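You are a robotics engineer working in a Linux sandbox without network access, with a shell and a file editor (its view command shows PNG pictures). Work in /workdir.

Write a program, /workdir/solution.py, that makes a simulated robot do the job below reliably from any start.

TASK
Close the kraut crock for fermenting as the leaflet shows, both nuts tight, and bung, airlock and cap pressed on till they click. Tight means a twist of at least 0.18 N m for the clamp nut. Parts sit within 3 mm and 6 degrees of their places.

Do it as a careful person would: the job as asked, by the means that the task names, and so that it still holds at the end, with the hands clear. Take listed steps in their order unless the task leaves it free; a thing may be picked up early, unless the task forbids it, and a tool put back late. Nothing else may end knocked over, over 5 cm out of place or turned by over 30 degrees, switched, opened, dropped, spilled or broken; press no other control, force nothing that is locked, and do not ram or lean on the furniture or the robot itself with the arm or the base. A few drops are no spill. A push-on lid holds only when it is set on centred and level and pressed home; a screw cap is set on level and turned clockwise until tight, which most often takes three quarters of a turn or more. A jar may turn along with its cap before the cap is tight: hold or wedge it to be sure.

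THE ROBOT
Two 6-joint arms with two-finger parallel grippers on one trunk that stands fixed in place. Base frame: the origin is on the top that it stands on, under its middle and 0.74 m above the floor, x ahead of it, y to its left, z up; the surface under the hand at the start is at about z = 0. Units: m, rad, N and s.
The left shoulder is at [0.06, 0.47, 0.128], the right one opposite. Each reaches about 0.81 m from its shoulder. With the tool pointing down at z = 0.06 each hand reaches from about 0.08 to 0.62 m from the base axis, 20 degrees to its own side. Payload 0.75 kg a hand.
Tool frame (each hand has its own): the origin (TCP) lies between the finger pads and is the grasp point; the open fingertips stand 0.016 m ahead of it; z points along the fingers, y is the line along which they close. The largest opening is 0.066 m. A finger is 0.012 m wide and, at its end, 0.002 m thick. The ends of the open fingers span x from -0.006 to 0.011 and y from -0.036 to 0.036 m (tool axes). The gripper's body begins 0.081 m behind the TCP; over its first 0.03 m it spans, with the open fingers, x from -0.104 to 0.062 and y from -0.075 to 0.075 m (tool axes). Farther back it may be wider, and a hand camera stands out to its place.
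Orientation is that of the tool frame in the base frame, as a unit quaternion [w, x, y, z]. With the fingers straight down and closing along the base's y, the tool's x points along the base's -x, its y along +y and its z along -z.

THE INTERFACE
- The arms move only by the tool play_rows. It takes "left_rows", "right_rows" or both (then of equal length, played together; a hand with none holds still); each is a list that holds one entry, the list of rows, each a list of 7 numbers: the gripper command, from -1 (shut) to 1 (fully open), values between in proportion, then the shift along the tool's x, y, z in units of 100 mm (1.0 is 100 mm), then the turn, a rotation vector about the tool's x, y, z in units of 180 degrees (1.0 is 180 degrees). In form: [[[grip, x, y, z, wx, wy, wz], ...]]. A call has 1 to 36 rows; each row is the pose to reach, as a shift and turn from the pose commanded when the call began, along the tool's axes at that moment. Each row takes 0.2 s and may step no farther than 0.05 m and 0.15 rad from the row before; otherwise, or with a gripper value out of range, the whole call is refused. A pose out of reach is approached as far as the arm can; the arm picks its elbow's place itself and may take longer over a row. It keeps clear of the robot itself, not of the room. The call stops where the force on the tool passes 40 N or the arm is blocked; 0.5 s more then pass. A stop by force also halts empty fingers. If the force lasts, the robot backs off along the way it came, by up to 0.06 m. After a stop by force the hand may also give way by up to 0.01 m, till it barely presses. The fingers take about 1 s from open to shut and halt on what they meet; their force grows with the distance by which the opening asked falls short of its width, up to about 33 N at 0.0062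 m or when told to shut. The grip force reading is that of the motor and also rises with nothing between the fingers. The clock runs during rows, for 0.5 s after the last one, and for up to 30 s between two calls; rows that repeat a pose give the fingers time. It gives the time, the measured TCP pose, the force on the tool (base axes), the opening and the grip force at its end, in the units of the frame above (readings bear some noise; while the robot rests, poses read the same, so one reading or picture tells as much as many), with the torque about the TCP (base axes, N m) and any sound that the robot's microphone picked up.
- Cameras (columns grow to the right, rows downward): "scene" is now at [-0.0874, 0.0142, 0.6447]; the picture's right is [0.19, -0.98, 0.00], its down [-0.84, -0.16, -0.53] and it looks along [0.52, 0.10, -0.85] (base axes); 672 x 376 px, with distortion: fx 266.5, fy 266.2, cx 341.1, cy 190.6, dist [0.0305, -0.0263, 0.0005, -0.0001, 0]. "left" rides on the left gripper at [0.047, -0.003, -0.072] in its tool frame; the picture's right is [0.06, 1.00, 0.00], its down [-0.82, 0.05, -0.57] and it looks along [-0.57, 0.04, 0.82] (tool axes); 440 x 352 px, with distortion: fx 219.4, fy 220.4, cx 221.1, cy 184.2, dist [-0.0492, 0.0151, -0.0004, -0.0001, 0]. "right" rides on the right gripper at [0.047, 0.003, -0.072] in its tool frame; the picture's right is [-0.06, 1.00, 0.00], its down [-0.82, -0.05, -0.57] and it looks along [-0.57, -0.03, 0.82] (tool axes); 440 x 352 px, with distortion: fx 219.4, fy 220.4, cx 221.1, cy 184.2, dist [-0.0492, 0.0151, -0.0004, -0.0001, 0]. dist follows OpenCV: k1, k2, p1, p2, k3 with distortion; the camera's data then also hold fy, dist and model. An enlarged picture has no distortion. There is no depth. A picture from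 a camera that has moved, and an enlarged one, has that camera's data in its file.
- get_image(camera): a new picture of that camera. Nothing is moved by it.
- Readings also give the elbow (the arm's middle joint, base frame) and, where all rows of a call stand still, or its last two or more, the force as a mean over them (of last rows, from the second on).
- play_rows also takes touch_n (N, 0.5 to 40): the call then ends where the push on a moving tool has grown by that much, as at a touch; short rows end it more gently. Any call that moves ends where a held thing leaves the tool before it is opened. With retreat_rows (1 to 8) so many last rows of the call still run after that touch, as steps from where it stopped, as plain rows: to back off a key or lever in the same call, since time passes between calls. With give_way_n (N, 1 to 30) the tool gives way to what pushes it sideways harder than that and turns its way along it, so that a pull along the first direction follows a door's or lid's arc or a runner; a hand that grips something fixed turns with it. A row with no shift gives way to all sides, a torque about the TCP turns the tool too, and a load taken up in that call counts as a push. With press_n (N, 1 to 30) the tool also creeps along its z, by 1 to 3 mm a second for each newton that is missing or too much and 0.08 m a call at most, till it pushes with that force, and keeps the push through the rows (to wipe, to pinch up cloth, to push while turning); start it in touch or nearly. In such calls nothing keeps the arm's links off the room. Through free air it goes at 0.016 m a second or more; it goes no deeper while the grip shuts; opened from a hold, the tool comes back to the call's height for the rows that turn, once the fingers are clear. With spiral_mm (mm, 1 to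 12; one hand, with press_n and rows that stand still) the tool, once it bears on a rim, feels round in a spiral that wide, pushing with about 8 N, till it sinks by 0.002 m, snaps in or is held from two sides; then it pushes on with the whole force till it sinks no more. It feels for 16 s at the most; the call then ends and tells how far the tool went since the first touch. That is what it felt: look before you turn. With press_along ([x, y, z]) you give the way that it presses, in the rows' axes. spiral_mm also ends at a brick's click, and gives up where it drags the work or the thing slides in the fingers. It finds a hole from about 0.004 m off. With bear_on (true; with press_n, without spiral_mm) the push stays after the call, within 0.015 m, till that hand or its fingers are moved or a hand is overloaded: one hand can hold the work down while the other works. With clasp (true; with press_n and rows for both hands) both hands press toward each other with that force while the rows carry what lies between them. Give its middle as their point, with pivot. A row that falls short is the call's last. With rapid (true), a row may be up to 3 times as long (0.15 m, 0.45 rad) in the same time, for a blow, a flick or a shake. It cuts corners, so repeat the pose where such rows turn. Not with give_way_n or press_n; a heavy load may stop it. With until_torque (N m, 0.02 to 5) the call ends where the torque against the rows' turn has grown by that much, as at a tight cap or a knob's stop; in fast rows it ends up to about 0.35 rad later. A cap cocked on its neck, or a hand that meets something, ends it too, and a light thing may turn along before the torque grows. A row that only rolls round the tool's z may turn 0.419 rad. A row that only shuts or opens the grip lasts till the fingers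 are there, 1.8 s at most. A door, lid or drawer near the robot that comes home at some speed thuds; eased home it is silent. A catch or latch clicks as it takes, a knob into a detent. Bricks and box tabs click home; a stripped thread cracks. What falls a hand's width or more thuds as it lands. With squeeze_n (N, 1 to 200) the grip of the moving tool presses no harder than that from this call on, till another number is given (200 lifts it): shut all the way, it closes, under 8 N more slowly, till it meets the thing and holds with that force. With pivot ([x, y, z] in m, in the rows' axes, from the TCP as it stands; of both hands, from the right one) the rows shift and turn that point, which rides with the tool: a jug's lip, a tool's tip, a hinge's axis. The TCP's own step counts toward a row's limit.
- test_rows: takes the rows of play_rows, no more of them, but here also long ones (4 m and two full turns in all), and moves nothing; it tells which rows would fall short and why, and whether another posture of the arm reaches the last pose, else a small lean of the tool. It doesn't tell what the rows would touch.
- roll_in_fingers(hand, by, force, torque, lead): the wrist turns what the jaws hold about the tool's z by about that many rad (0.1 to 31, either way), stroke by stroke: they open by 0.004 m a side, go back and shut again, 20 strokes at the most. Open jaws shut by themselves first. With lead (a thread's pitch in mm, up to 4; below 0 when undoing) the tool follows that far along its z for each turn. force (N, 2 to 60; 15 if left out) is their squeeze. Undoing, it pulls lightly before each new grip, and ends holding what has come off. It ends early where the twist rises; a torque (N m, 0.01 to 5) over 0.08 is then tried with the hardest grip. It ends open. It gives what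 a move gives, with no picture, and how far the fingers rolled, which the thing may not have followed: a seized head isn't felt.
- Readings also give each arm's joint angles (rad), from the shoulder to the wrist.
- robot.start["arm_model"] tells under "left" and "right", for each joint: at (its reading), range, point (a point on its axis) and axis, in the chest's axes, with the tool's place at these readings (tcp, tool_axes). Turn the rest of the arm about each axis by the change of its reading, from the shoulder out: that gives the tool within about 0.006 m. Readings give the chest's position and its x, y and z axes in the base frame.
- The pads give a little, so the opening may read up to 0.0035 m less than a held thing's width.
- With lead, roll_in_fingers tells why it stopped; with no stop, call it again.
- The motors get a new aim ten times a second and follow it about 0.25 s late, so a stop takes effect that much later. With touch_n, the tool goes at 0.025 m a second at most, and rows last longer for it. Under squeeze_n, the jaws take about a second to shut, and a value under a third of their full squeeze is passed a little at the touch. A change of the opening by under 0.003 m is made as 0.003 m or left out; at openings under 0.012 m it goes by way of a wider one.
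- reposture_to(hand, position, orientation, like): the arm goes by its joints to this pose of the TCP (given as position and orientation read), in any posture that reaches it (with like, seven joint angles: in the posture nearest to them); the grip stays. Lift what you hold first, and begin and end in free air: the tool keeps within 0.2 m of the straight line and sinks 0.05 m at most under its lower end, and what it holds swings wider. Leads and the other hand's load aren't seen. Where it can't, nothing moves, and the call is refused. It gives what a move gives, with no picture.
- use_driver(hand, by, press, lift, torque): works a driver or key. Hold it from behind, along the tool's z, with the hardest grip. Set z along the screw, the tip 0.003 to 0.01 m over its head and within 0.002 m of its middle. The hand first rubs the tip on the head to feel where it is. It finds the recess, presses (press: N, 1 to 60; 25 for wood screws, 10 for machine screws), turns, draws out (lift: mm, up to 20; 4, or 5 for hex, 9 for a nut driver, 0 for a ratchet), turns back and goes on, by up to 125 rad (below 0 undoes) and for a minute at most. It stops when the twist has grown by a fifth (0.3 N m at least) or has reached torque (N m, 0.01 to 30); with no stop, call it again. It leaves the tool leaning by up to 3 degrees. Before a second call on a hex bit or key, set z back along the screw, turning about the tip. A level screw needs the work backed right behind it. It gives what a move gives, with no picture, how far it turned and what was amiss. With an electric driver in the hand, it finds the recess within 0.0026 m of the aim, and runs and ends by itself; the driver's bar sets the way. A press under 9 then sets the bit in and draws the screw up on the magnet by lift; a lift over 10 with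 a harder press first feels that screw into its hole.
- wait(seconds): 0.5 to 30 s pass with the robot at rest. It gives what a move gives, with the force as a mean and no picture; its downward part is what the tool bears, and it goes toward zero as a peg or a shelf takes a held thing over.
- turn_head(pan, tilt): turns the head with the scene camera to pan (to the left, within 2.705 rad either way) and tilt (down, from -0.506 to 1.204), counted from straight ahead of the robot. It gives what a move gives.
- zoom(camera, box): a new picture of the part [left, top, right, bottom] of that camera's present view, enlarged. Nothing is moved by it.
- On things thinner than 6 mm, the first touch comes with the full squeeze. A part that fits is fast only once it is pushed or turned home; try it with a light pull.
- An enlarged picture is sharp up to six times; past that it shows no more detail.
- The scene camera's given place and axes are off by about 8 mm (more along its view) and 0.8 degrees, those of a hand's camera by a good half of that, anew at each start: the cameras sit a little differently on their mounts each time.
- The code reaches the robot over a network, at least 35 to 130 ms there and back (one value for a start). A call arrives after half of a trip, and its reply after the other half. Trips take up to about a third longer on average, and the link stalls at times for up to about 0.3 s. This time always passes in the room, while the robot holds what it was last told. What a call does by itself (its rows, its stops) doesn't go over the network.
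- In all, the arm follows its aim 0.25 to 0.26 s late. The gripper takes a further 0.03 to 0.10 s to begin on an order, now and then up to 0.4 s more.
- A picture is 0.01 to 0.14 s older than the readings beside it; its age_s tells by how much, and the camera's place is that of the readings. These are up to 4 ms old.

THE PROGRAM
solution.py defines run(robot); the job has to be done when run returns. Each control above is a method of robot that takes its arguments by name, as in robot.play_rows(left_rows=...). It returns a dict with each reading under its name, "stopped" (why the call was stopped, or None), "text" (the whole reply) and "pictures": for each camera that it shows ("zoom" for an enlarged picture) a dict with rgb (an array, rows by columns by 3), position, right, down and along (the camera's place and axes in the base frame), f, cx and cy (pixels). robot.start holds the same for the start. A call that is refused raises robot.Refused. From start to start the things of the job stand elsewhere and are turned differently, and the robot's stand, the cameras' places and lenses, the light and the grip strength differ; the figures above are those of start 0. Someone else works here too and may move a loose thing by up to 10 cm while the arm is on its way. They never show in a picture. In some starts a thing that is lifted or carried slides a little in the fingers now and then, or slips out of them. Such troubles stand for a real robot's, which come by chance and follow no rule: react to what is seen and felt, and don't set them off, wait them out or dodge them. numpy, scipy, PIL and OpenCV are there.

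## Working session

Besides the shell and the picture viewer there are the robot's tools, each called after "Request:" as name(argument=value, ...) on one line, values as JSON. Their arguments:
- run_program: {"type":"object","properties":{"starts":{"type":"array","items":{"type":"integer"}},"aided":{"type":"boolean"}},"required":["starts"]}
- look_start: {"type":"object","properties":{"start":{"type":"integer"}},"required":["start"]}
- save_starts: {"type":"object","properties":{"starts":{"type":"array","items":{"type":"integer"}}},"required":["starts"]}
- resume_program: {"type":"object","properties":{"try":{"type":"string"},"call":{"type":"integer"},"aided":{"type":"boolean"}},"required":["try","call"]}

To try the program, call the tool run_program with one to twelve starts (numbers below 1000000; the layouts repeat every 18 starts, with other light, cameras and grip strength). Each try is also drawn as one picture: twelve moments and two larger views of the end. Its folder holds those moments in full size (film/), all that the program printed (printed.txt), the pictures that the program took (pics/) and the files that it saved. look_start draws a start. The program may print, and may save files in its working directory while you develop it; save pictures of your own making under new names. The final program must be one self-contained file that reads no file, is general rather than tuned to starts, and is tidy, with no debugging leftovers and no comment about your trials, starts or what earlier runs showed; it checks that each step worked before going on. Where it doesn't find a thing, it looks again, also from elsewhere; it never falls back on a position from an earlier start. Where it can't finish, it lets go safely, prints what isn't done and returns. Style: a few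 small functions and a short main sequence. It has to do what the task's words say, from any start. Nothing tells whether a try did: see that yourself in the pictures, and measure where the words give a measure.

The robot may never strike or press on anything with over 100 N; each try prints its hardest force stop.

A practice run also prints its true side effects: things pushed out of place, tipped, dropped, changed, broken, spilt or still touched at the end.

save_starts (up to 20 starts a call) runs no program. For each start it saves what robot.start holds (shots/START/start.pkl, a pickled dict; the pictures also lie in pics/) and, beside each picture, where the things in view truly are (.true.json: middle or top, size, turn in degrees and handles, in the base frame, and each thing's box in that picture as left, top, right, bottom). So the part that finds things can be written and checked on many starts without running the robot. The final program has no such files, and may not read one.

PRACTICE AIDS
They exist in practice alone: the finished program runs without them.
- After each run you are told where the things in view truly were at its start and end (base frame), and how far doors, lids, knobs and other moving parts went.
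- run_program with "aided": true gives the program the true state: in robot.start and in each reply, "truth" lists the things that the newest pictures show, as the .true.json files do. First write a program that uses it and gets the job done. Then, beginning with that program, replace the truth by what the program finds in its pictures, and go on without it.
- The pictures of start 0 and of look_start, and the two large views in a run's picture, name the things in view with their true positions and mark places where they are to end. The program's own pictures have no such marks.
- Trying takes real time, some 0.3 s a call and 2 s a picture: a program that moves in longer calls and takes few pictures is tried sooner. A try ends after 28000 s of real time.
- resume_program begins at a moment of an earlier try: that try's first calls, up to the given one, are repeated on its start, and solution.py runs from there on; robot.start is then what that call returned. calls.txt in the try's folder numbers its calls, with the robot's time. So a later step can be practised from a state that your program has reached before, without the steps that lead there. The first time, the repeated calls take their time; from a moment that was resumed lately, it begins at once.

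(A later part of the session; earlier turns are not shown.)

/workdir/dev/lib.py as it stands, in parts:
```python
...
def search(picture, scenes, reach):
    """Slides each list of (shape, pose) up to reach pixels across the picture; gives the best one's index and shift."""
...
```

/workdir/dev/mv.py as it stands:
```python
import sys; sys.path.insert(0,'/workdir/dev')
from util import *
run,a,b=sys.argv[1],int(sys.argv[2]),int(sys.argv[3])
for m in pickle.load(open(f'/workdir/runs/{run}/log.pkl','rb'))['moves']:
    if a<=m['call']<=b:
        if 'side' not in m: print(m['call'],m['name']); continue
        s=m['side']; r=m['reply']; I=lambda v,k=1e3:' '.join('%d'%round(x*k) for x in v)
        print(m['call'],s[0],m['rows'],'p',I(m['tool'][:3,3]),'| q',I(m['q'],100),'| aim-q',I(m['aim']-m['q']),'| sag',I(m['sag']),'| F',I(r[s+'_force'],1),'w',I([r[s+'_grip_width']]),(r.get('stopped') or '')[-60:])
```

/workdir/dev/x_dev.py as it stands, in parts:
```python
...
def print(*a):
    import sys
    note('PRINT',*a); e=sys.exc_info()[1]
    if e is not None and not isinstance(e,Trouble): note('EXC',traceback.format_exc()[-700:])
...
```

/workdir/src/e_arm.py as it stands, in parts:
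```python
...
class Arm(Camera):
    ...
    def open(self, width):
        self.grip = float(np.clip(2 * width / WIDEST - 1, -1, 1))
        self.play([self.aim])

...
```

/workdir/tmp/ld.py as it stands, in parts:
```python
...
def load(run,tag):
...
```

```bash
cd /workdir; cat > tmp/snaps2.py <<'E'
import sys,pickle,re; sys.path.insert(0,'/workdir/dev')
import numpy as np
for run in sys.argv[1:]:
    d=pickle.load(open(f'runs/{run}/log.pkl','rb')); print('==',run); last=None
    ev=[]
    for m in d['moves']:
        t=m['reply'].get('truth'); h=m['reply'].get('heard')
        if h and re.search('snap|pop',str(h)): ev.append((m['call'],'SOUND '+str(h)))
        if t: ev.append((m['call'],t))
    for e in d['log']:
        if e.get('truth'): ev.append((e['call'],e['truth']))
    ev.sort(key=lambda e:e[0]); on=False
    for c,t in ev:
        if isinstance(t,str): print(c,t); continue
        s=' '.join('%s %.1f/%s'%(x['name'].split()[-1],x['centre'][2]*1e3,x['tilt']) for x in t if re.search('bung|cup$|cap$|lid$|airlock$',x['name']) and .13<x['centre'][2]<.205)
        if s!=last and 'bung' in s: print(c,s); last=s
E
python3 tmp/snaps2.py 038_start20 038_start33 038_start47 038_start48 038_start67 | head -150
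```

```text
== 038_start20
1506 lid 136.0/0 bung 197.0/2
1507 lid 136.0/0 bung 171.0/0
1511 lid 136.0/0 bung 172.0/1
1512 lid 136.0/0 bung 165.0/0
1513 lid 136.0/0 bung 166.0/1
1514 lid 136.0/0 bung 164.0/0
1517 lid 136.0/0 bung 163.0/0
1518 lid 136.0/0 bung 165.0/0
1520 lid 136.0/0 bung 163.0/0
1521 lid 136.0/0 bung 162.0/0
1522 lid 136.0/0 bung 156.0/0
1523 lid 136.0/0 bung 152.0/1
1526 lid 136.0/0 bung 151.0/1
1527 lid 136.0/0 bung 150.0/0
1546 lid 136.0/0 bung 149.0/3
1547 SOUND snap
1547 lid 136.0/0 bung 149.0/1
1548 lid 136.0/0 bung 149.0/0
1608 lid 136.0/0 bung 149.0/0 cup 200.0/4
1611 lid 136.0/0 bung 149.0/0 cup 200.0/7
1615 lid 136.0/0 bung 149.0/0 cup 191.0/7
1617 lid 136.0/0 bung 149.0/0 cup 197.0/7
1618 lid 136.0/0 bung 149.0/0 cup 195.0/7
1619 lid 136.0/0 bung 149.0/0 cup 194.0/7
1620 lid 136.0/0 bung 149.0/0 cup 189.0/7
1623 lid 136.0/0 bung 149.0/0 cup 189.0/8
1625 lid 136.0/0 bung 149.0/0 cup 189.0/9
1629 lid 136.0/0 bung 149.0/0 cup 199.0/9
1632 lid 136.0/0 bung 149.0/0 cup 194.0/9
1633 lid 136.0/0 bung 149.0/0 cup 196.0/9
1636 lid 136.0/0 bung 149.0/0 cup 190.0/9
1637 lid 136.0/0 bung 149.0/0 cup 195.0/9
1638 lid 136.0/0 bung 149.0/0 cup 192.0/9
1639 lid 136.0/0 bung 149.0/0 cup 191.0/9
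1640 lid 136.0/0 bung 149.0/0 cup 193.0/9
1642 lid 136.0/0 bung 149.0/0 cup 189.0/9
1645 lid 136.0/0 bung 149.0/0 cup 200.0/10
1648 lid 136.0/0 bung 149.0/0 cup 198.0/9
1651 lid 136.0/0 bung 149.0/0 cup 195.0/9
1652 lid 136.0/0 bung 149.0/0 cup 194.0/9
1653 lid 136.0/0 bung 149.0/0 cup 192.0/9
1654 lid 136.0/0 bung 149.0/0 cup 194.0/9
1655 lid 136.0/0 bung 149.0/0 cup 191.0/9
1656 lid 136.0/0 bung 149.0/0 cup 195.0/9
1657 lid 136.0/0 bung 149.0/0 cup 192.0/9
1658 lid 136.0/0 bung 149.0/0 cup 192.0/8
1659 lid 136.0/0 bung 149.0/0 cup 190.0/9
1660 lid 136.0/0 bung 149.0/0 cup 189.0/9
1664 lid 136.0/0 bung 149.0/0 cup 198.0/10
1666 lid 136.0/0 bung 149.0/0 cup 198.0/9
1667 lid 136.0/0 bung 149.0/0 cup 203.0/9
1670 lid 136.0/0 bung 149.0/0 cup 191.0/9
1671 lid 136.0/0 bung 149.0/0 cup 194.0/9
1672 lid 136.0/0 bung 149.0/0 cup 191.0/10
1673 lid 136.0/0 bung 149.0/0 cup 194.0/9
1674 lid 136.0/0 bung 149.0/0 cup 193.0/9
1677 lid 136.0/0 bung 149.0/0 cup 195.0/9
1679 lid 136.0/0 bung 149.0/0 cup 192.0/9
1680 lid 136.0/0 bung 149.0/0 cup 194.0/9
1681 lid 136.0/0 bung 149.0/0 cup 192.0/9
1682 lid 136.0/0 bung 149.0/0 cup 195.0/9
1683 lid 136.0/0 bung 149.0/0 cup 191.0/9
1684 lid 136.0/0 bung 149.0/0 cup 189.0/10
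1692 lid 136.0/0 bung 149.0/0 cup 203.0/10
1694 lid 136.0/0 bung 149.0/0
1698 lid 136.0/0 bung 149.0/0 cup 202.0/26
1699 lid 136.0/0 bung 149.0/0
1741 lid 136.0/0 bung 149.0/0 cup 204.0/0
1743 lid 136.0/0 bung 149.0/0
1744 lid 136.0/0 bung 149.0/0 cup 198.0/0
1747 lid 136.0/0 bung 149.0/0 cup 194.0/1
1748 lid 136.0/0 bung 149.0/0 cup 191.0/0
1749 lid 136.0/0 bung 149.0/0 cup 194.0/0
1750 lid 136.0/0 bung 149.0/0 cup 192.0/0
1753 lid 136.0/0 bung 149.0/0 cup 193.0/0
1754 lid 136.0/0 bung 149.0/0 cup 191.0/1
1755 lid 136.0/0 bung 149.0/0 cup 195.0/0
1756 lid 136.0/0 bung 149.0/0 cup 194.0/1
1757 lid 136.0/0 bung 149.0/0 cup 192.0/1
1758 lid 136.0/0 bung 149.0/0 cup 192.0/0
1759 lid 136.0/0 bung 149.0/0 cup 185.0/0
1760 lid 136.0/0 bung 149.0/0 cup 184.0/0
1763 lid 136.0/0 bung 149.0/0 cup 174.0/0
1764 lid 136.0/0 bung 149.0/0 cup 173.0/0
1765 SOUND snap
1765 lid 136.0/0 bung 149.0/0 cup 173.0/1
1766 SOUND pop
1766 lid 136.0/0 bung 150.0/1 cup 174.0/1
1767 lid 136.0/0 bung 150.0/1 cup 175.0/1
1768 lid 136.0/0 bung 150.0/0 cup 174.0/0
1783 lid 136.0/0 bung 150.0/1 cup 174.0/1
1784 lid 136.0/0 bung 149.0/2 cup 173.0/3
1785 SOUND snap
1785 lid 136.0/0 bung 149.0/0 cup 173.0/0
1950 lid 136.0/0 bung 149.0/0 cup 173.0/0 cap 203.0/1
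1954 lid 136.0/0 bung 149.0/0 cup 173.0/0 cap 201.0/0
1971 lid 136.0/0 bung 149.0/0 cup 173.0/0 cap 201.0/1
1972 lid 136.0/0 bung 149.0/0 cup 173.0/0 cap 200.0/3
1973 SOUND snap
1973 lid 136.0/0 bung 149.0/0 cup 173.0/0 cap 200.0/2
1974 lid 136.0/0 bung 149.0/0 cup 173.0/0 cap 200.0/0
== 038_start33
1581 lid 136.0/0 bung 201.0/22
1582 lid 136.0/0 bung 202.0/37
1583 lid 136.0/0 bung 203.0/23
1584 lid 136.0/0 bung 173.0/0
1589 lid 136.0/0 bung 167.0/0
1590 lid 136.0/0 bung 163.0/0
1592 lid 136.0/0 bung 165.0/1
1593 lid 136.0/0 bung 164.0/0
1596 lid 136.0/0 bung 165.0/0
1597 lid 136.0/0 bung 159.0/0
1598 lid 136.0/0 bung 154.0/1
1601 lid 136.0/0 bung 153.0/1
1603 lid 136.0/0 bung 150.0/0
1620 lid 136.0/0 bung 149.0/3
1621 SOUND snap
1621 lid 136.0/0 bung 149.0/1
1622 lid 136.0/0 bung 149.0/0
1651 lid 136.0/0 bung 149.0/0 cup 201.0/0
1654 lid 136.0/0 bung 149.0/0 cup 197.0/0
1657 lid 136.0/0 bung 149.0/0 cup 195.0/0
1658 lid 136.0/0 bung 149.0/0 cup 192.0/0
1659 lid 136.0/0 bung 149.0/0 cup 193.0/0
1660 lid 136.0/0 bung 149.0/0 cup 192.0/1
1662 lid 136.0/0 bung 149.0/0 cup 184.0/0
1663 lid 136.0/0 bung 149.0/0 cup 183.0/0
1666 lid 136.0/0 bung 149.0/0 cup 174.0/0
1668 SOUND snap
1668 lid 136.0/0 bung 149.0/0 cup 173.0/1
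1669 lid 136.0/0 bung 149.0/0 cup 173.0/0
1793 SOUND pop
1793 lid 136.0/0 bung 150.0/1 cup 174.0/1
1796 lid 136.0/0 bung 150.0/0 cup 174.0/0
1797 lid 136.0/0 bung 150.0/3 cup 174.0/3
1798 lid 136.0/0 bung 150.0/0 cup 174.0/0
1799 lid 136.0/0 bung 150.0/1 cup 174.0/1
1800 lid 136.0/0 bung 150.0/0 cup 174.0/0
1804 lid 136.0/0 bung 150.0/1 cup 174.0/1
1807 lid 136.0/0 bung 150.0/3 cup 174.0/3 cap 204.0/9
1809 lid 136.0/0 bung 150.0/3 cup 174.0/3 cap 203.0/9
1810 lid 136.0/0 bung 150.0/4 cup 174.0/4 cap 203.0/9
1811 lid 136.0/0 bung 150.0/4 cup 174.0/4 cap 202.0/9
1812 lid 136.0/0 bung 150.0/4 cup 174.0/4 cap 203.0/9
1813 lid 136.0/0 bung 150.0/0 cup 174.0/0 cap 202.0/0
1830 SOUND snap
1830 lid 136.0/0 bung 150.0/0 cup 174.0/0 cap 201.0/1
1831 lid 136.0/0 bung 149.0/2 cup 173.0/2 cap 200.0/3
1832 SOUND snapException ignored on flushing sys.stdout:
BrokenPipeError: [Errno 32] Broken pipe
```

```bash
cd /workdir; for d in runs/044_start* runs/040_start*; do echo -n "$d: "; grep -E 'sight cap|SOUND|saved bell' $d/notes.txt | sed -n '/saved bell/,$p' | tail -5 | sed -E 's/.*sight cap . ([0-9.]+) ([0-9.]+).*own [^[]*\[ *[-0-9.]+ +[-0-9.]+ +([0-9.]+) *\].*/\3(\1)/; s/.*SOUND heard: //' | tr '\n' ' '; echo; done
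```

```text
runs/044_start126: 205.9(0.91) 202.(0.92) 202.(0.9) snap 200.6(0.71) 
runs/044_start129: 203.7(0.87) 201.9(0.91) 201.9(0.89) snap 200.7(0.82) 
runs/044_start130: 221.4(0.89) 215.7(0.89) 201.4(0.89) snap 201.8(0.87) 
runs/044_start131: 205.1(0.83) 201.6(0.92) 201.5(0.91) snap 200.4(0.85) 
runs/044_start132: 204.2(0.86) 201.7(0.85) 201.9(0.88) snap 200.7(0.83) 
runs/044_start134: 201.6(0.95) 201.8(0.98) 201.7(0.89) snap 200.6(0.79) 
runs/044_start136: 201.5(0.88) 201.5(0.88) 201.5(0.86) 201.4(0.87) 200.3(0.84) 
runs/044_start137: 204.2(0.9) 202.(0.9) 201.9(0.89) snap 200.6(0.74) 
runs/044_start138: 204.9(0.88) 201.8(0.81) 201.9(0.86) snap 200.5(0.73) 
runs/044_start139: 203.(0.88) 201.9(0.85) 201.8(0.89) snap 200.6(0.8) 
runs/044_start142: 202.8(0.89) 201.6(0.89) 201.6(0.86) snap 200.6(0.76) 
runs/044_start143: 205.4(0.84) 201.8(0.84) 201.8(0.88) snap 200.8(0.82) 
runs/040_start109: 202.1(0.86) 201.7(0.91) 201.8(0.91) snap 200.5(0.82) 
runs/040_start110: 204.1(0.9) 201.8(0.9) 201.8(0.92) snap 200.6(0.79) 
runs/040_start111: 205.5(0.89) 201.7(0.84) 201.8(0.86) snap 200.7(0.76) 
runs/040_start113: 
runs/040_start114: 203.7(0.82) 201.6(0.79) 201.5(0.8) snap 200.2(0.77) 
runs/040_start115: 201.8(0.8) 201.5(0.74) 201.5(0.77) snap 200.4(0.64) 
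runs/040_start116: 
runs/040_start117: 204.1(0.91) 202.(0.92) 202.(0.92) snap 200.9(0.83) 
runs/040_start121: 
runs/040_start122: 204.8(0.89) 201.6(0.85) 201.4(0.86) snap 200.3(0.77) 
runs/040_start123: 203.7(0.88) 202.(0.85) 202.1(0.88) snap 200.9(0.8) 
runs/040_start124: [1678] == saved bell 2125 s cpu 245 
```

```bash
cd /workdir; python3 dev/mv.py 044_start130 1590 1602; python3 dev/mv.py 044_start130 1768 1780;  python3 dev/mv.py 044_start131 2330 2337; python3 dev/mv.py 044_start129 1584 1591; python3 - <<'E'
import pickle
for m in pickle.load(open('/workdir/runs/044_start130/log.pkl','rb'))['moves']:
    if m['reply'].get('heard'): print(m['call'],repr(m['reply']['heard']))
    if m['call']==1776: print(m['reply']['text'])
E
```

```text
1590 l 15 p 335 64 221 | q -99 29 123 -4 133 33 | aim-q 0 -20 -3 -2 -2 0 | sag -3 1 2 3 -2 1 | F 0 0 -1 w 32 
1591 l 4 p 335 64 211 | q -99 31 123 -4 133 34 | aim-q 0 -4 -7 -2 -4 0 | sag -3 1 2 3 -2 1 | F -6 10 -4 w 32 
1594 l 7 p 335 64 202 | q -99 29 129 -4 126 35 | aim-q 0 -22 4 -2 -8 6 | sag -3 1 2 3 -2 1 | F 7 -11 9 w 32 
1595 l 3 p 335 64 202 | q -99 29 130 -4 126 36 | aim-q -1 17 14 2 -1 -2 | sag -3 1 2 3 -2 1 | F -1 -1 16 w 32 
1596 l 3 p 335 64 201 | q -98 29 130 -4 126 36 | aim-q -2 36 21 4 2 0 | sag -3 1 2 3 -2 1 | F -4 6 20 w 32 
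1597 l 2 p 335 64 202 | q -99 29 129 -4 127 36 | aim-q 0 -21 4 -2 -10 4 | sag -3 1 2 3 -2 1 | F -7 12 -8 w 32 
1598 l 2 p 335 64 203 | q -99 29 129 -4 127 36 | aim-q -2 -20 -3 3 -3 1 | sag -3 1 2 3 -2 1 | F -7 12 -8 w 32 
1599 l 1 p 335 64 203 | q -99 29 129 -4 127 36 | aim-q -1 -20 -1 -2 -7 2 | sag -3 1 2 3 -2 1 | F -6 13 -7 w 48 
1600 l 6 p 334 65 245 | q -99 30 114 -3 142 35 | aim-q -2 1 -25 2 12 -6 | sag -3 1 2 3 -2 1 | F -11 18 -10 w 48 
1601 l 1 p 335 66 245 | q -99 30 113 -3 143 34 | aim-q -2 -4 -17 -3 3 0 | sag -3 2 -6 3 2 -1 | F -10 16 -11 w 51 
1768 l 4 p 336 63 219 | q -97 38 108 -8 149 64 | aim-q -1 -6 -3 1 1 -3 | sag 0 -7 7 -2 -7 1 | F -4 6 0 w 39 
1769 l 4 p 336 63 219 | q -97 38 108 -8 149 64 | aim-q -1 -3 -3 -1 0 -4 | sag 0 -7 7 -2 -7 1 | F -1 1 4 w 39 
1770 l 4 p 336 63 216 | q -97 39 109 -8 149 64 | aim-q -1 -1 -7 0 0 -2 | sag 0 -7 7 -2 -7 1 | F -9 15 -5 w 39 
1771 l 4 p 336 63 216 | q -97 39 109 -8 149 64 | aim-q -1 1 -7 0 0 -5 | sag 0 -7 7 -2 -7 1 | F -3 5 4 w 39 
1772 l 4 p 336 63 216 | q -97 39 108 -8 149 64 | aim-q -1 2 -4 1 -3 -5 | sag 0 -7 7 -2 -7 1 | F -12 16 -4 w 39 
1775 l 2 p 336 63 216 | q -97 39 108 -8 150 64 | aim-q 0 -31 4 -2 -8 1 | sag 0 -7 7 -2 -7 1 | F 5 -6 2 w 39 
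1776 l 1 p 336 63 216 | q -97 39 108 -8 150 64 | aim-q 0 -30 4 -2 -9 1 | sag 0 -7 7 -2 -7 1 | F 4 -5 1 w 54 
1777 l 6 p 335 64 262 | q -97 42 88 -8 166 63 | aim-q 1 1 -25 -4 12 -6 | sag 0 -7 7 -2 -7 1 | F -14 20 -14 w 54 
1778 l 1 p 335 64 262 | q -97 42 88 -8 166 63 | aim-q 1 -1 -20 -4 9 -6 | sag 0 0 -3 -2 -1 0 | F -11 16 -11 w 54 
2331 r 7 p 459 -37 200 | q 72 51 107 46 108 228 | aim-q 0 -29 11 2 -18 -7 | sag 0 3 1 3 -7 -1 | F 13 8 10 w 32 
2332 r 3 p 459 -37 200 | q 72 51 108 46 107 228 | aim-q 0 16 17 -7 -3 -5 | sag 0 3 1 3 -7 -1 | F -5 -6 13 w 32 
2333 r 3 p 459 -38 198 | q 72 51 108 46 107 227 | aim-q 2 38 25 -15 2 3 | sag 0 3 1 3 -7 -1 | F 4 1 28 w 32 
2334 r 2 p 459 -37 201 | q 72 51 107 46 107 228 | aim-q -2 -21 2 8 -11 -6 | sag 0 3 1 3 -7 -1 | F -18 -16 -8 w 32 
2335 r 2 p 459 -37 202 | q 72 51 107 46 108 228 | aim-q 0 -22 -2 3 -10 0 | sag 0 3 1 3 -7 -1 | F -17 -14 -8 w 32 
2336 r 1 p 460 -37 203 | q 72 51 107 46 107 228 | aim-q 0 -22 -2 2 -3 0 | sag 0 3 1 3 -7 -1 | F -1 -1 1 w 48 
2337 r 6 p 460 -37 246 | q 72 52 90 43 121 235 | aim-q 0 -3 -20 -2 6 7 | sag 0 3 1 3 -7 -1 | F -19 -17 -10 w 48 
1585 l 7 p 423 64 200 | q -62 49 114 -65 143 -173 | aim-q -2 -35 15 -5 -20 7 | sag -2 1 -3 -3 0 -6 | F 14 -8 8 w 32 
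1586 l 3 p 423 65 200 | q -61 48 115 -66 142 -173 | aim-q -5 10 13 14 -7 0 | sag -2 1 -3 -3 0 -6 | F 12 -4 20 w 32 
1587 l 3 p 423 65 199 | q -61 48 115 -66 142 -173 | aim-q -5 30 19 22 -6 0 | sag -2 1 -3 -3 0 -6 | F 5 1 24 w 32 
1588 l 2 p 423 65 200 | q -61 48 115 -66 142 -174 | aim-q -2 -24 -3 -4 -4 4 | sag -2 1 -3 -3 0 -6 | F -6 6 -5 w 32 
1589 l 2 p 423 64 200 | q -61 48 115 -65 142 -174 | aim-q -1 -24 -7 -8 0 -1 | sag -2 1 -3 -3 0 -6 | F -9 6 -7 w 32 
1590 l 1 p 422 64 201 | q -62 48 115 -66 142 -175 | aim-q 1 -24 -7 -5 -2 4 | sag -2 1 -3 -3 0 -6 | F -8 6 -7 w 48 
1591 l 6 p 421 64 246 | q -62 49 98 -64 155 -186 | aim-q -1 -9 -7 -2 -1 -1 | sag -2 1 -3 -3 0 -6 | F -19 13 -9 w 48 
1484 'snap'
1596 'snap'
1597 'pop'
1616 'snap'
1776 'snap'
clock: 3240.8
left_position: [0.3313, 0.0466, 0.2171]
left_orientation: [0.08, 0.717, 0.69, -0.055]
left_force: [4.1, -5.1, 1.2]
left_mean force: [4.28, -5.91, 1.61]
left_moment: [-0.03, 0.06, -0.01]
left_grip_width: 0.0538
left_grasp_force: 0.0
left_joint angles: [0.969, 0.389, 0.0, 1.08, 0.08, 1.494, -0.639]
left_elbow: [0.1562, 0.3312, 0.3831]
right_position: [0.2961, -0.4704, 0.2504]
right_orientation: [0.001, 0.001, 1.0, 0.001]
right_force: [2.2, 0.2, -1.4]
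right_mean force: [1.73, 0.0, 0.26]
right_moment: [0.02, -0.02, -0.01]
right_grip_width: 0.0538
right_grasp_force: 0.1
right_joint angles: [-0.005, -0.403, 0.0, 1.897, 0.002, 1.648, -0.003]
right_elbow: [-0.003, -0.4701, 0.4271]
left joints allow a turn about the tool's z of: [2.269, -3.665]
chest position: [-0.0, -0.0, 0.1279]
chest axes: [[1.0, 0.0, 0.0], [0.0, 1.0, 0.0], [0.0, 0.0, 1.0]]
head pan, tilt: [0.0, 0.998]
heard: snap
```

```bash
cd /workdir; cat src/b_shapes.py | sed -n 55,124p; sed -n 1,75p src/f_plan.py
```

```text
            n = unit(np.cross(quads[:, :, 2] - quads[:, :, 0], quads[:, :, 3] - quads[:, :, 1]))
            faces.append(np.concatenate([quads, n[:, :, None]], 2).reshape(-1, 5, 3))
            edges.append(np.stack([v[1:-1], w[1:-1], n[:-1], n[1:]], 2).reshape(-1, 4, 3))
            edges.append(np.stack([v[:-1], v[1:], np.roll(n, 1, 1), n], 2).reshape(-1, 4, 3))
        faces, edges = np.vstack(faces), np.vstack(edges)
        edges = edges[(edges[:, 2] * edges[:, 3]).sum(1) < 0.99999]
        self.quads, self.normals = faces[:, :4], faces[:, 4]
        self.points, self.along, self.sides = edges[:, :2].mean(1), edges[:, 1] - edges[:, 0], edges[:, 2:]
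        self.sharp = ((edges[:, 2] * edges[:, 3]).sum(1) < 0.3) & creases
        corners = faces[:, 0]
        self.cloud = corners[np.unique(np.round(corners / 0.005), axis=0, return_index=True)[1]]
        self.middle = (corners.min(0) + corners.max(0)) / 2
        self.radius = norm(corners - self.middle).max()
        self.area = np.cross(faces[:, 2] - faces[:, 0], faces[:, 3] - faces[:, 1])[:, 2].clip(0).sum() / 2

    def edges_within(self, radius):
        inner, kept = copy.copy(self), norm(self.points[:, :2]) < radius * MM
        inner.points, inner.along, inner.sides, inner.sharp = (a[kept] for a in (self.points, self.along, self.sides, self.sharp))
        return inner


STUD = 80
SHAPES = {
    'crock': Shape(
        lathe([(49, 0), (59, 5.5), (63.5, 18), (64.5, 98), (65.8, 106), (67.8, 110), (67.8, 113), (67.2, 114.4), (65.7, 115),
               (57.6, 115), (56.8, 115.8), (56.8, 119.1), (56.1, 119.8), (54.7, 119.8), (54, 119.1), (54, 73.5), (0, 73.5)]),
        block(60, 92.7, 13.7, 102, 113.6), block(-92.7, -60, 13.7, 102, 113.6),
        *[lathe([(2.9, 113.6), (2.9, 148.1), (2.3, 148.7), (0, 148.7)], (x, 0)) for x in (STUD, -STUD)]),
    'holder': Shape(block(-60, 60, 25, 0, 23.3), bore(10.6, 23.3, -30), bore(5.6, 23.3, 30)),
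    'leaflet': Shape(loft(*[[(x, -98, 4), (x, 53, 4), (x, 53, 265)] for x in (-210, 210)], step=10)),
    'grid': Shape(lathe([(0, 0), (51, 0), (51, 3.8), (7, 3.8), (7, 36), (6.4, 37.4), (5, 38), (0, 38)])),
    'stone': Shape(loft(*[at_height(arc(50 - bevel, 9.15 + bevel, 15), z) for bevel, z in ((0.9, 0), (0, 0.9), (0, 14.25), (0.75, 15))]),
                   lathe([(7.75, 15), (7.75, 27.9), (7, 29.7), (5.15, 30.5), (0, 30.5)], (0, 28.15))),
    'seal': Shape(lathe([(57.8, 4), (57.8, 0.7), (58.5, 0), (65.9, 0), (66.6, 0.7), (66.6, 7.2), (65.9, 7.9), (58.5, 7.9),
                         (57.8, 7.2), (57.8, 4)])),
    'lid': Shape(loft(*[at_height([(94, 17), *arc(69, 17), (-94, 17), (-94, -17), *-arc(69, 17), (94, -17)], z) for z in (0, 11.4)]),
                 lathe([(21.8, 11.4), (21.8, 25), (10, 25), (10, 11.4)]), bore(3.7, 11.4, STUD), bore(3.7, 11.4, -STUD)),
    'nut': Shape(lathe([(3.1, 5), (3.1, 0), (7, 0), (7, 4), (13.4, 4), (14, 4.6), (14, 14.4), (13.4, 15), (3.1, 15), (3.1, 10)])),
    'bung': Shape(lathe([(0, 0), (8.6, 0), (9.5, 12.2), (15, 12.2), (15, 22.4), (14.2, 23.2), (4.7, 23.2), (4.7, 18)])),
    'cup': Shape(lathe([(0, 0), (4, 0), (4.95, 2), (4.95, 19.2), (15.5, 19.2), (16.5, 20.2), (16.5, 59), (13.7, 59),
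                        (13.7, 21), (4.95, 21), (4.95, 51), (2.9, 51), (2.9, 47)]),
                 lathe([(16.4, 36.95), (16.55, 36.95), (16.55, 38.45), (16.4, 38.45)])),
    'bell': Shape(lathe([(0, 0), (10.75, 0), (10.75, 28.2), (9.75, 29.2), (0, 29.2)])),
    'cap': Shape(lathe([(0, 0), (19.85, 0), (19.85, 10.3), (18.85, 11.3), (0, 11.3)])),
}

# Deep in the crock, a stone's round edge can't be told from the foot of the wall.
SUNK_STONE = SHAPES['stone'].edges_within(46)
DRUM = Shape(lathe([(0, -150), (71, -150), (71, -8), (0, -8)]))
ARM_BASE = Shape(lathe([(0, 0), (106, 0), (106, 12), (72, 12), (72, 100), (50, 160), (0, 160)]))
POST = Shape(lathe([(0, 0), (45, 0), (45, 10), (0, 10)]), loft(oblong(-25, 25, -25, 25, 0), oblong(-90, -45, -22, 22, 480), step=9))
HAND = Shape(block(-30, 30, 75, -110, -70, 16), block(36, 62, 16, -110, -63, 12), block(-115, -30, 28, -135, -82, 16),
             block(-40, 40, 40, -240, -110, 22))


def finger(back):
    """The finger on the +y side, from its tip to `back` along the tool's z."""
    tip = np.array([(-1.75, 0, 16), (8.16, 0, 16), (8.16, 1.6, 16), (-1.75, 1.6, 16)])
    knuckle = np.array([(-11, 1.6, -20), (14, 1.6, -20), (15.5, 17, -20), (-6, 12, -20)])
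    skin = loft(tip + (knuckle - tip) * (16 - back) / 36, tip, step=2 if back > -30 else 8)
    return [Shape(s, creases=False) for s in (skin, skin[:, ::-1] * (1, -1, 1))]


FINGER_TIPS, FINGERS = finger(-20), finger(-60)


def fingers(shapes, tool, opening):
    return [(shape, tool @ frame((0, side * opening / 2, 0))) for shape, side in zip(shapes, (1, -1))]


# ---------------------------------------------------------------- planning

@dataclass
class Handle:
    """Where a part is gripped (mm, its own frame), how wide it reads there, and how far the fingers open."""
    point: tuple
    width: float
    opening: float
    force: float = 30


HANDLES = {
    'grid': Handle((0, 0, 25), 12.6, 28), 'stone': Handle((0, 28, 25), 14.9, 23),
    'seal': Handle((0, 62, 7), 7.8, 20), 'lid': Handle((0, 0, 19.5), 43.1, 60),
    'nut': Handle((0, 0, 9), 26.7, 42), 'bung': Handle((0, 0, 20), 26.6, 44, 12),
    'cup': Handle((0, 0, 48), 31.9, 48), 'bell': Handle((0, 0, 24), 21, 34), 'cap': Handle((0, 0, 8), 38.9, 54),
}
PAD = np.array([0.0025, 0, 0.011])
ROUND = spin('z', np.arange(0, 360, 10) * DEG)
HOVER = 0.045
REGRIP = 0.7
SIDE_WALL = -0.575
STEEPEST = 51 * DEG


def grasps(kind):
    """Tool poses in the part's frame."""
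    turns = {'stone': ROUND, 'lid': ROUND, 'seal': ROUND[::18]}.get(kind, ROUND[:1])
    leans = np.arange(-140, 141, 5 if kind == 'cup' else 10) if kind in LYING else np.arange(-50, 51, 10)
    tools = turns[:, None] @ spin('y', np.pi - leans * DEG) @ frame(-PAD)
    return frame(np.array(HANDLES[kind].point) * MM) @ tools.reshape(-1, 4, 4)


def twins(kind, pose):
    """The poses in which the part looks the same."""
    return pose @ {'stone': ROUND[:1], 'lid': ROUND[::18]}.get(kind, ROUND)


def nearest_twin(kind, pose, other):
    poses = twins(kind, pose)
    return poses[norm(twist(inv(poses) @ other)[:, 3:]).argmin()]


def misfit(part, pose, seated):
    """How far a pose lies aside from and above the seated one (mm), and how far it is turned (degrees)."""
    middle = frame(part.shape.middle)
    error = twist(inv(nearest_twin(part.kind, seated, pose) @ middle) @ pose @ middle) / spread(1, 1)
    return norm(error[:2]), error[2], norm(error[3:] if part.kind in ('stone', 'lid') else error[3:5])


def cloud(*skins):
    return np.vstack([skin.reshape(-1, 3) for skin in skins]) * MM


TIP_CLOUD = cloud(loft(oblong(-12, 16, 1, 18, -22), oblong(-2, 8.5, 0, 2, 16), step=6))
KNUCKLE_CLOUD = cloud(loft(oblong(-24, 30, 2, 27, -68), oblong(-18, 23, 2, 25, -36), step=14))
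BODY_CLOUD = cloud(block(-30, 30, 75, -110, -70, 16), block(36, 62, 16, -110, -63, 12),
                   block(-115, -30, 28, -135, -82, 16), block(-40, 40, 40, -240, -110, 22))


class Terrain:
    """Height maps of the things on the table, swollen by a few margins."""
    CORNER, STEP, MARGINS = np.array([-0.3, -0.9]), 0.002, (0, 0.002, 0.008, 0.018)

    def __init__(self, bodies):
        quads = np.vstack([apply(pose, shape.quads[shape.normals @ pose[2, :3] > 0.01]) for shape, pose in bodies])
        heights, tops = np.zeros((620, 900), np.float32), quads[..., 2].max(1)
        outlines = self.cells(quads)[..., ::-1].astype(np.int32)
        for i in np.argsort(tops):
            cv2.fillConvexPoly(heights, np.ascontiguousarray(outlines[i]), tops[i])
        heights[:, :self.cells(np.array([0, SIDE_WALL]))[1]] = 1
        self.maps = [cv2.dilate(heights + (heights > 0) * np.float32(margin),
                                cv2.getStructuringElement(cv2.MORPH_ELLIPSE, (2 * round(margin / self.STEP) + 1,) * 2))
                     for margin in self.MARGINS]
```

```bash
cd /workdir; python3 tmp/snaps2.py 038_start48 | awk '$1>=1490' | head -30; python3 tmp/snaps2.py 038_start67 | awk '$1>=1690' | head -30;  python3 tmp/snaps2.py 038_start47 | awk '$1>=1770' | head -30; python3 tmp/snaps2.py 034_start16 | awk '$1>=1740' | head -40
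```

```text
== 038_start48
1490 lid 136.0/0 bung 149.0/0 cup 181.0/1
1491 lid 136.0/0 bung 149.0/0 cup 174.0/1
1492 lid 136.0/0 bung 149.0/0 cup 173.0/1
1493 SOUND snap
1494 SOUND pop
1494 lid 136.0/0 bung 149.0/1 cup 173.0/1
1496 SOUND snap
1496 lid 136.0/0 bung 148.0/0 cup 173.0/0
1612 lid 136.0/0 bung 148.0/0 cup 173.0/0 cap 201.0/2
1616 lid 136.0/0 bung 148.0/0 cup 173.0/0 cap 201.0/0
1631 lid 136.0/0 bung 148.0/0 cup 173.0/0 cap 201.0/3
1632 SOUND snap
1632 lid 136.0/0 bung 148.0/0 cup 173.0/0 cap 200.0/1
1634 lid 136.0/0 bung 148.0/0 cup 173.0/0 cap 200.0/0
== 038_start67
1708 lid 136.0/0 bung 149.0/0 cup 173.0/0 cap 204.0/0
1709 lid 136.0/0 bung 149.0/0 cup 173.0/0 cap 201.0/1
1712 SOUND pop
1712 lid 136.0/0 bung 149.0/1 cup 173.0/1 cap 201.0/1
1713 SOUND snap
1713 lid 136.0/0 bung 148.0/0 cup 173.0/0 cap 201.0/0
1727 lid 136.0/0 bung 148.0/0 cup 173.0/0 cap 201.0/3
1728 SOUND snap
1728 lid 136.0/0 bung 148.0/0 cup 173.0/0 cap 200.0/1
1730 lid 136.0/0 bung 148.0/0 cup 173.0/0 cap 200.0/0
== 038_start47
1780 SOUND snap
1780 lid 136.0/0 bung 149.0/0 cup 173.0/0 cap 200.0/1
1781 SOUND pop
1781 lid 136.0/0 bung 149.0/1 cup 173.0/1 cap 200.0/2
1782 SOUND snap
1782 lid 136.0/0 bung 148.0/0 cup 173.0/0 cap 200.0/0
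== 034_start16
1740 lid 136.0/0 bung 149.0/0 cup 193.0/0
1741 lid 136.0/0 bung 149.0/0 cup 187.0/1
1742 lid 136.0/0 bung 149.0/0 cup 183.0/1
1745 lid 136.0/0 bung 149.0/0 cup 174.0/1
1747 SOUND snap
1747 lid 136.0/0 bung 149.0/0 cup 173.0/1
1750 lid 136.0/0 bung 149.0/0 cup 173.0/0
1795 SOUND pop
1795 lid 136.0/0 bung 149.0/1 cup 173.0/1
1796 lid 136.0/0 bung 150.0/0 cup 174.0/0
1834 lid 136.0/0 bung 150.0/1 cup 174.0/1 cap 204.0/1
1837 lid 136.0/0 bung 150.0/0 cup 174.0/0 cap 202.0/0
1854 lid 136.0/0 bung 150.0/0 cup 174.0/0 cap 202.0/3
1855 SOUND snap
1855 lid 136.0/0 bung 150.0/1 cup 174.0/1 cap 201.0/2
1856 lid 136.0/0 bung 149.0/2 cup 173.0/2 cap 200.0/3
1857 lid 136.0/0 bung 149.0/1 cup 173.0/1 cap 200.0/2
1860 lid 136.0/0 bung 149.0/0 cup 173.0/0 cap 200.0/1
1861 lid 136.0/0 bung 149.0/1 cup 173.0/1 cap 200.0/1
1862 lid 136.0/0 bung 148.0/0 cup 173.0/0 cap 200.0/0
1878 lid 136.0/0 bung 148.0/0 cup 173.0/0 cap 200.0/1
1880 lid 136.0/0 bung 148.0/0 cup 173.0/0 cap 200.0/0
1881 lid 136.0/0 bung 149.0/0 cup 173.0/0 cap 200.0/0
1882 lid 136.0/0 bung 148.0/0 cup 173.0/0 cap 200.0/0
1901 lid 136.0/0 bung 149.0/1 cup 173.0/2 cap 200.0/2
1902 lid 136.0/0 bung 149.0/3 cup 173.0/3 cap 200.0/3
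1903 lid 136.0/0 bung 149.0/2 cup 173.0/3 cap 200.0/3
1905 lid 136.0/0 bung 149.0/1 cup 173.0/1 cap 200.0/1
1906 lid 136.0/0 bung 148.0/0 cup 173.0/0 cap 200.0/0
1937 lid 136.0/0 bung 148.0/0 cup 173.0/0 cap 200.0/1
1938 lid 136.0/0 bung 149.0/1 cup 173.0/1 cap 200.0/1
1939 lid 136.0/0 bung 148.0/1 cup 173.0/1 cap 200.0/1
1940 lid 136.0/0 bung 149.0/1 cup 173.0/2 cap 200.0/2
1941 lid 136.0/0 bung 149.0/1 cup 173.0/1 cap 200.0/1
1943 lid 136.0/0 bung 148.0/0 cup 173.0/0 cap 200.0/0
1957 lid 136.0/0 bung 148.0/0 cup 173.0/1 cap 200.0/1
1958 lid 136.0/0 bung 148.0/0 cup 173.0/0 cap 200.0/1
1959 lid 136.0/0 bung 148.0/1 cup 173.0/1 cap 200.0/1
1960 lid 136.0/0 bung 148.0/0 cup 173.0/0 cap 200.0/0
```

```bash
cd /workdir; ls -l --time-style=+%H:%M runs/044_start*/state_ready.pkl runs/044_start*/state_cap.pkl | awk '{print $6,$7}' | sort; sed -n 75,237p src/f_plan.py
```

```text
04:18 runs/044_start126/state_ready.pkl
04:18 runs/044_start130/state_ready.pkl
04:18 runs/044_start132/state_ready.pkl
04:18 runs/044_start136/state_ready.pkl
04:18 runs/044_start138/state_ready.pkl
04:18 runs/044_start139/state_ready.pkl
04:18 runs/044_start142/state_ready.pkl
04:18 runs/044_start143/state_ready.pkl
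04:19 runs/044_start129/state_ready.pkl
04:19 runs/044_start131/state_ready.pkl
04:19 runs/044_start134/state_ready.pkl
04:19 runs/044_start137/state_ready.pkl
04:47 runs/044_start143/state_cap.pkl
04:48 runs/044_start126/state_cap.pkl
04:53 runs/044_start139/state_cap.pkl
04:53 runs/044_start142/state_cap.pkl
04:54 runs/044_start132/state_cap.pkl
04:54 runs/044_start138/state_cap.pkl
04:55 runs/044_start130/state_cap.pkl
04:56 runs/044_start137/state_cap.pkl
04:58 runs/044_start129/state_cap.pkl
04:58 runs/044_start134/state_cap.pkl
05:21 runs/044_start131/state_cap.pkl

    def cells(self, points):
        return np.rint((points[..., :2] - self.CORNER) / self.STEP).astype(int).clip(0, (619, 899))

    def crowding(self, poses, points, costs, sag=0.0):
        """For each pose, the cost of the tightest margin that one of the points breaks."""
        moved = points @ poses[:, :3, :3].transpose(0, 2, 1) + poses[:, None, :3, 3]
        i, j = self.cells(moved).transpose(2, 0, 1)
        return np.max([(moved[..., 2] - sag < heights[i, j]).any(1) * cost for heights, cost in zip(self.maps, costs)], 0)

    def cost(self, arm, q, openings, load=None):
        """How closely postures come to things; 100 or more is a collision."""
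        tools = arm.tool_at(q)
        tips, knuckles = (np.vstack([(points + (0, opening / 2, 0)) * (1, side, 1) for side in (1, -1) for opening in openings])
                          for points in (TIP_CLOUD, KNUCKLE_CLOUD))
        cost = self.crowding(tools, tips, (100, 1.5, 0.3, 0.05))
        cost += self.crowding(tools, np.vstack([knuckles, BODY_CLOUD]), (100, 100, 5, 0.4), 0.008)
        cost += self.crowding(arm.forearm(q), cloud(block(-30, 30, 30, 60, 300, 30)), (100, 100, 5, 0.4), 0.01)
        return cost if load is None else cost + self.crowding(tools, load, (100, 100, 1, 0.2), 0.005)


def reach_costs(arm, tools, terrain, handle, hover):
    """The cost of working at each tool pose, coming from hover above it; infinite where it can't be done.

    Poses like those in which the present step has already failed cost more.
    """
    cost, lean = np.full(tools.shape[:-2], np.inf), np.pi - tilt(tools)
    usable = (lean < STEEPEST) & (abs(tools[..., 2, 1]) < 0.36)
    if usable.any():
        q, above = (arm.joints_for(up(height) @ tools[usable]) for height in (0.002, hover))
        slack = np.minimum(arm.slack(q), arm.slack(above))
        stretch = np.maximum(1 - np.minimum(q, above)[:, 2], 0)
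        costs = np.where(slack > 0, 3 * lean[usable] ** 2 + 3 * np.maximum(0.15 - slack, 0) + 0.03 * abs(q[:, 5])
                         + 6 * tools[usable][:, 2, 1] ** 2 + 30 * stretch ** 2, np.inf)
        for failure in arm.failures:
            costs += 2 * np.exp(-norm(twist(inv(failure) @ tools[usable]) / spread(70, 30)) ** 2)
        costs[slack > 0] += terrain.cost(arm, q[slack > 0], (handle.width * MM, handle.opening * MM)) if (slack > 0).any() else 0
        cost[usable] = np.where(costs < 100, costs, np.inf)
    return cost


def cheapest(costs, task):
    if not np.isfinite(costs).any():
        raise Trouble(f'no room to {task}')
    return np.unravel_index(costs.argmin(), costs.shape)


@dataclass
class Target:
    """The poses that a part may be let go at, from how high it comes down, and an eye that is to see it there."""
    poses: np.ndarray
    hover: float = HOVER
    eye: np.ndarray = None

    def costs(self, arm, tools, terrain, handle):
        costs = reach_costs(arm, tools, terrain, handle, self.hover)
        if self.eye is None:
            return costs
        hand = tools[..., :3, 3] - 0.11 * tools[..., :3, 2] - self.eye
        return 2 * costs + np.exp(-(norm(np.cross(hand, unit(self.poses[0, :3, 3] - self.eye))) / 0.06) ** 2)


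@dataclass
class Move:
    cost: float
    arm: Arm
    grasp: np.ndarray
    target: Target


class Planner:
    """Chooses the arm and grasp that take a part to its target, by way of the table if need be."""

    def __init__(self, bench, part, ignoring=()):
        self.arms, self.part, self.terrain = bench.arms, part, Terrain(bench.bodies([part, *ignoring]))
        self.grasps, self.handle = grasps(part.kind), HANDLES[part.kind]

    def costs(self, target):
        """Indexed by arm, pose and grasp."""
        tools = target.poses[:, None] @ self.grasps
        return np.array([target.costs(arm, tools, self.terrain, self.handle) for arm in self.arms])

    def free_spots(self, tilts):
        """Targets on the table with room round them, those nearest to both arms first."""
        spots = np.array([(x, y) for x in np.arange(0.17, 0.47, 0.03) for y in np.arange(-0.3, 0.31, 0.03)])
        for spot in spots[np.argsort(norm((spots - (0.28, 0)) * (1, 1.3)))]:
            poses = np.vstack(self.part.rests(spot, 15 if self.part.kind in LYING else 45))
            poses = poses[np.isin(np.rint(tilt(poses) / DEG), tilts)]
            for pose in poses[self.terrain.crowding(up(0.001) @ poses, self.part.shape.cloud, (1, 1, 1, 1)) == 0]:
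                yield Target(twins(self.part.kind, pose))

    def spot_for_load(self, arm):
        """A target on the table for the held part; one that hangs askew may be stood on its edge to fall flat."""
        part, spots = self.part, list(itertools.islice(self.free_spots((0, 90)), 150))
        for askew, spot in itertools.product((0, 20, -20, 40, -40), spots):
            tools = spot.poses @ inv(part.in_hand) @ nudge_about(PAD, np.eye(6)[4] * askew * DEG)
            tools = up(-np.array([apply(tool @ part.in_hand, part.shape.cloud)[:, 2].min() for tool in tools])) @ tools
            if spot.costs(arm, tools, self.terrain, self.handle).min() < 3:
                return Target(tools @ part.in_hand)
        raise Trouble(f'no place to put the {part.kind} down')

    def picking(self):
        return self.costs(Target(twins(self.part.kind, self.part.pose)))

    def can_pick(self):
        return np.isfinite(self.picking).any()

    def move(self, target, placing, later=0.0):
        """The best move to a target, given the costs of placing by arm and grasp, and of what has to follow."""
        total = self.picking + placing[:, None]
        arm, twin, grasp = np.unravel_index(total.argmin(), total.shape)
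        return Move(total.min() + later, self.arms[arm], twins(self.part.kind, np.eye(4))[twin] @ self.grasps[grasp], target)

    def table_moves(self):
        """Moves to free spots, each with the costs of gripping the part there."""
        for spot in self.free_spots([90 if self.part.kind == 'cup' or tilt(self.part.pose) > 2 else 0]):
            resting = self.costs(spot).min(1)
            yield self.move(spot, resting), resting

    def first_move(self, target):
        ending = self.costs(target).min(1)
        best, least = self.move(target, ending), self.picking.min() + ending.min() + REGRIP
        for count, (move, resting) in enumerate(self.table_moves()):
            if best.cost < least + 0.3 + count * 0.02 or np.isinf(least):
                break
            move.cost += min((resting + ending).min(), 30) + REGRIP
            best = min(best, move, key=lambda m: m.cost)
        if not np.isfinite(best.cost):
            raise Trouble(f'no way to move the {self.part.kind}')
        return best


def raised(arm, q, height, shift):
    """A posture above q, drawn in toward the shoulder as far as that takes."""
    tool = arm.tool_at(q)
    tool = frame((*shift, max(0, height - tool[2, 3]))) @ tool
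    wrist = apply(tool, np.array([0, 0, -arm.hand])) - arm.shoulder
    excess = max(0, norm(wrist[:2]) - np.sqrt(max(0.575 ** 2 - wrist[2] ** 2, 0.01)))
    return arm.joints_for(frame(-excess * unit(wrist * (1, 1, 0))) @ tool).clip(arm.low, arm.high)


def travel(bench, arm, goal):
    """Takes the arm to a posture by the clearest of many ways over the things."""
    held = arm.load
    terrain = Terrain(bench.bodies([held]))
    load = apply(held.in_hand, held.shape.cloud[::len(held.shape.cloud) // 250 + 1]) if held else None
    random, ways = np.random.default_rng(0), [[arm.q, goal]]
    for height, scatter in itertools.product(np.arange(0.1, 0.37, 0.03), (0, 0.03, 0.06)):
        ways.append([arm.q, *[raised(arm, q, height, random.normal(size=2) * scatter) for q in (arm.q, goal)], goal])

    def cost(way):
        path = np.array(arm.between(way, 0.4))
        costs = terrain.cost(arm, path, [arm.opening], load)
        return np.where(costs < 100, costs, 1e4).sum() + len(path) * 0.01

    for way in sorted(ways, key=cost)[:6]:
        if cost(way) < 1e4 and arm.can_follow(way):
            arm.follow(arm.between(way, 0.65 if held else 0.8))
            return
    raise Trouble('no clear way for the arm')
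```

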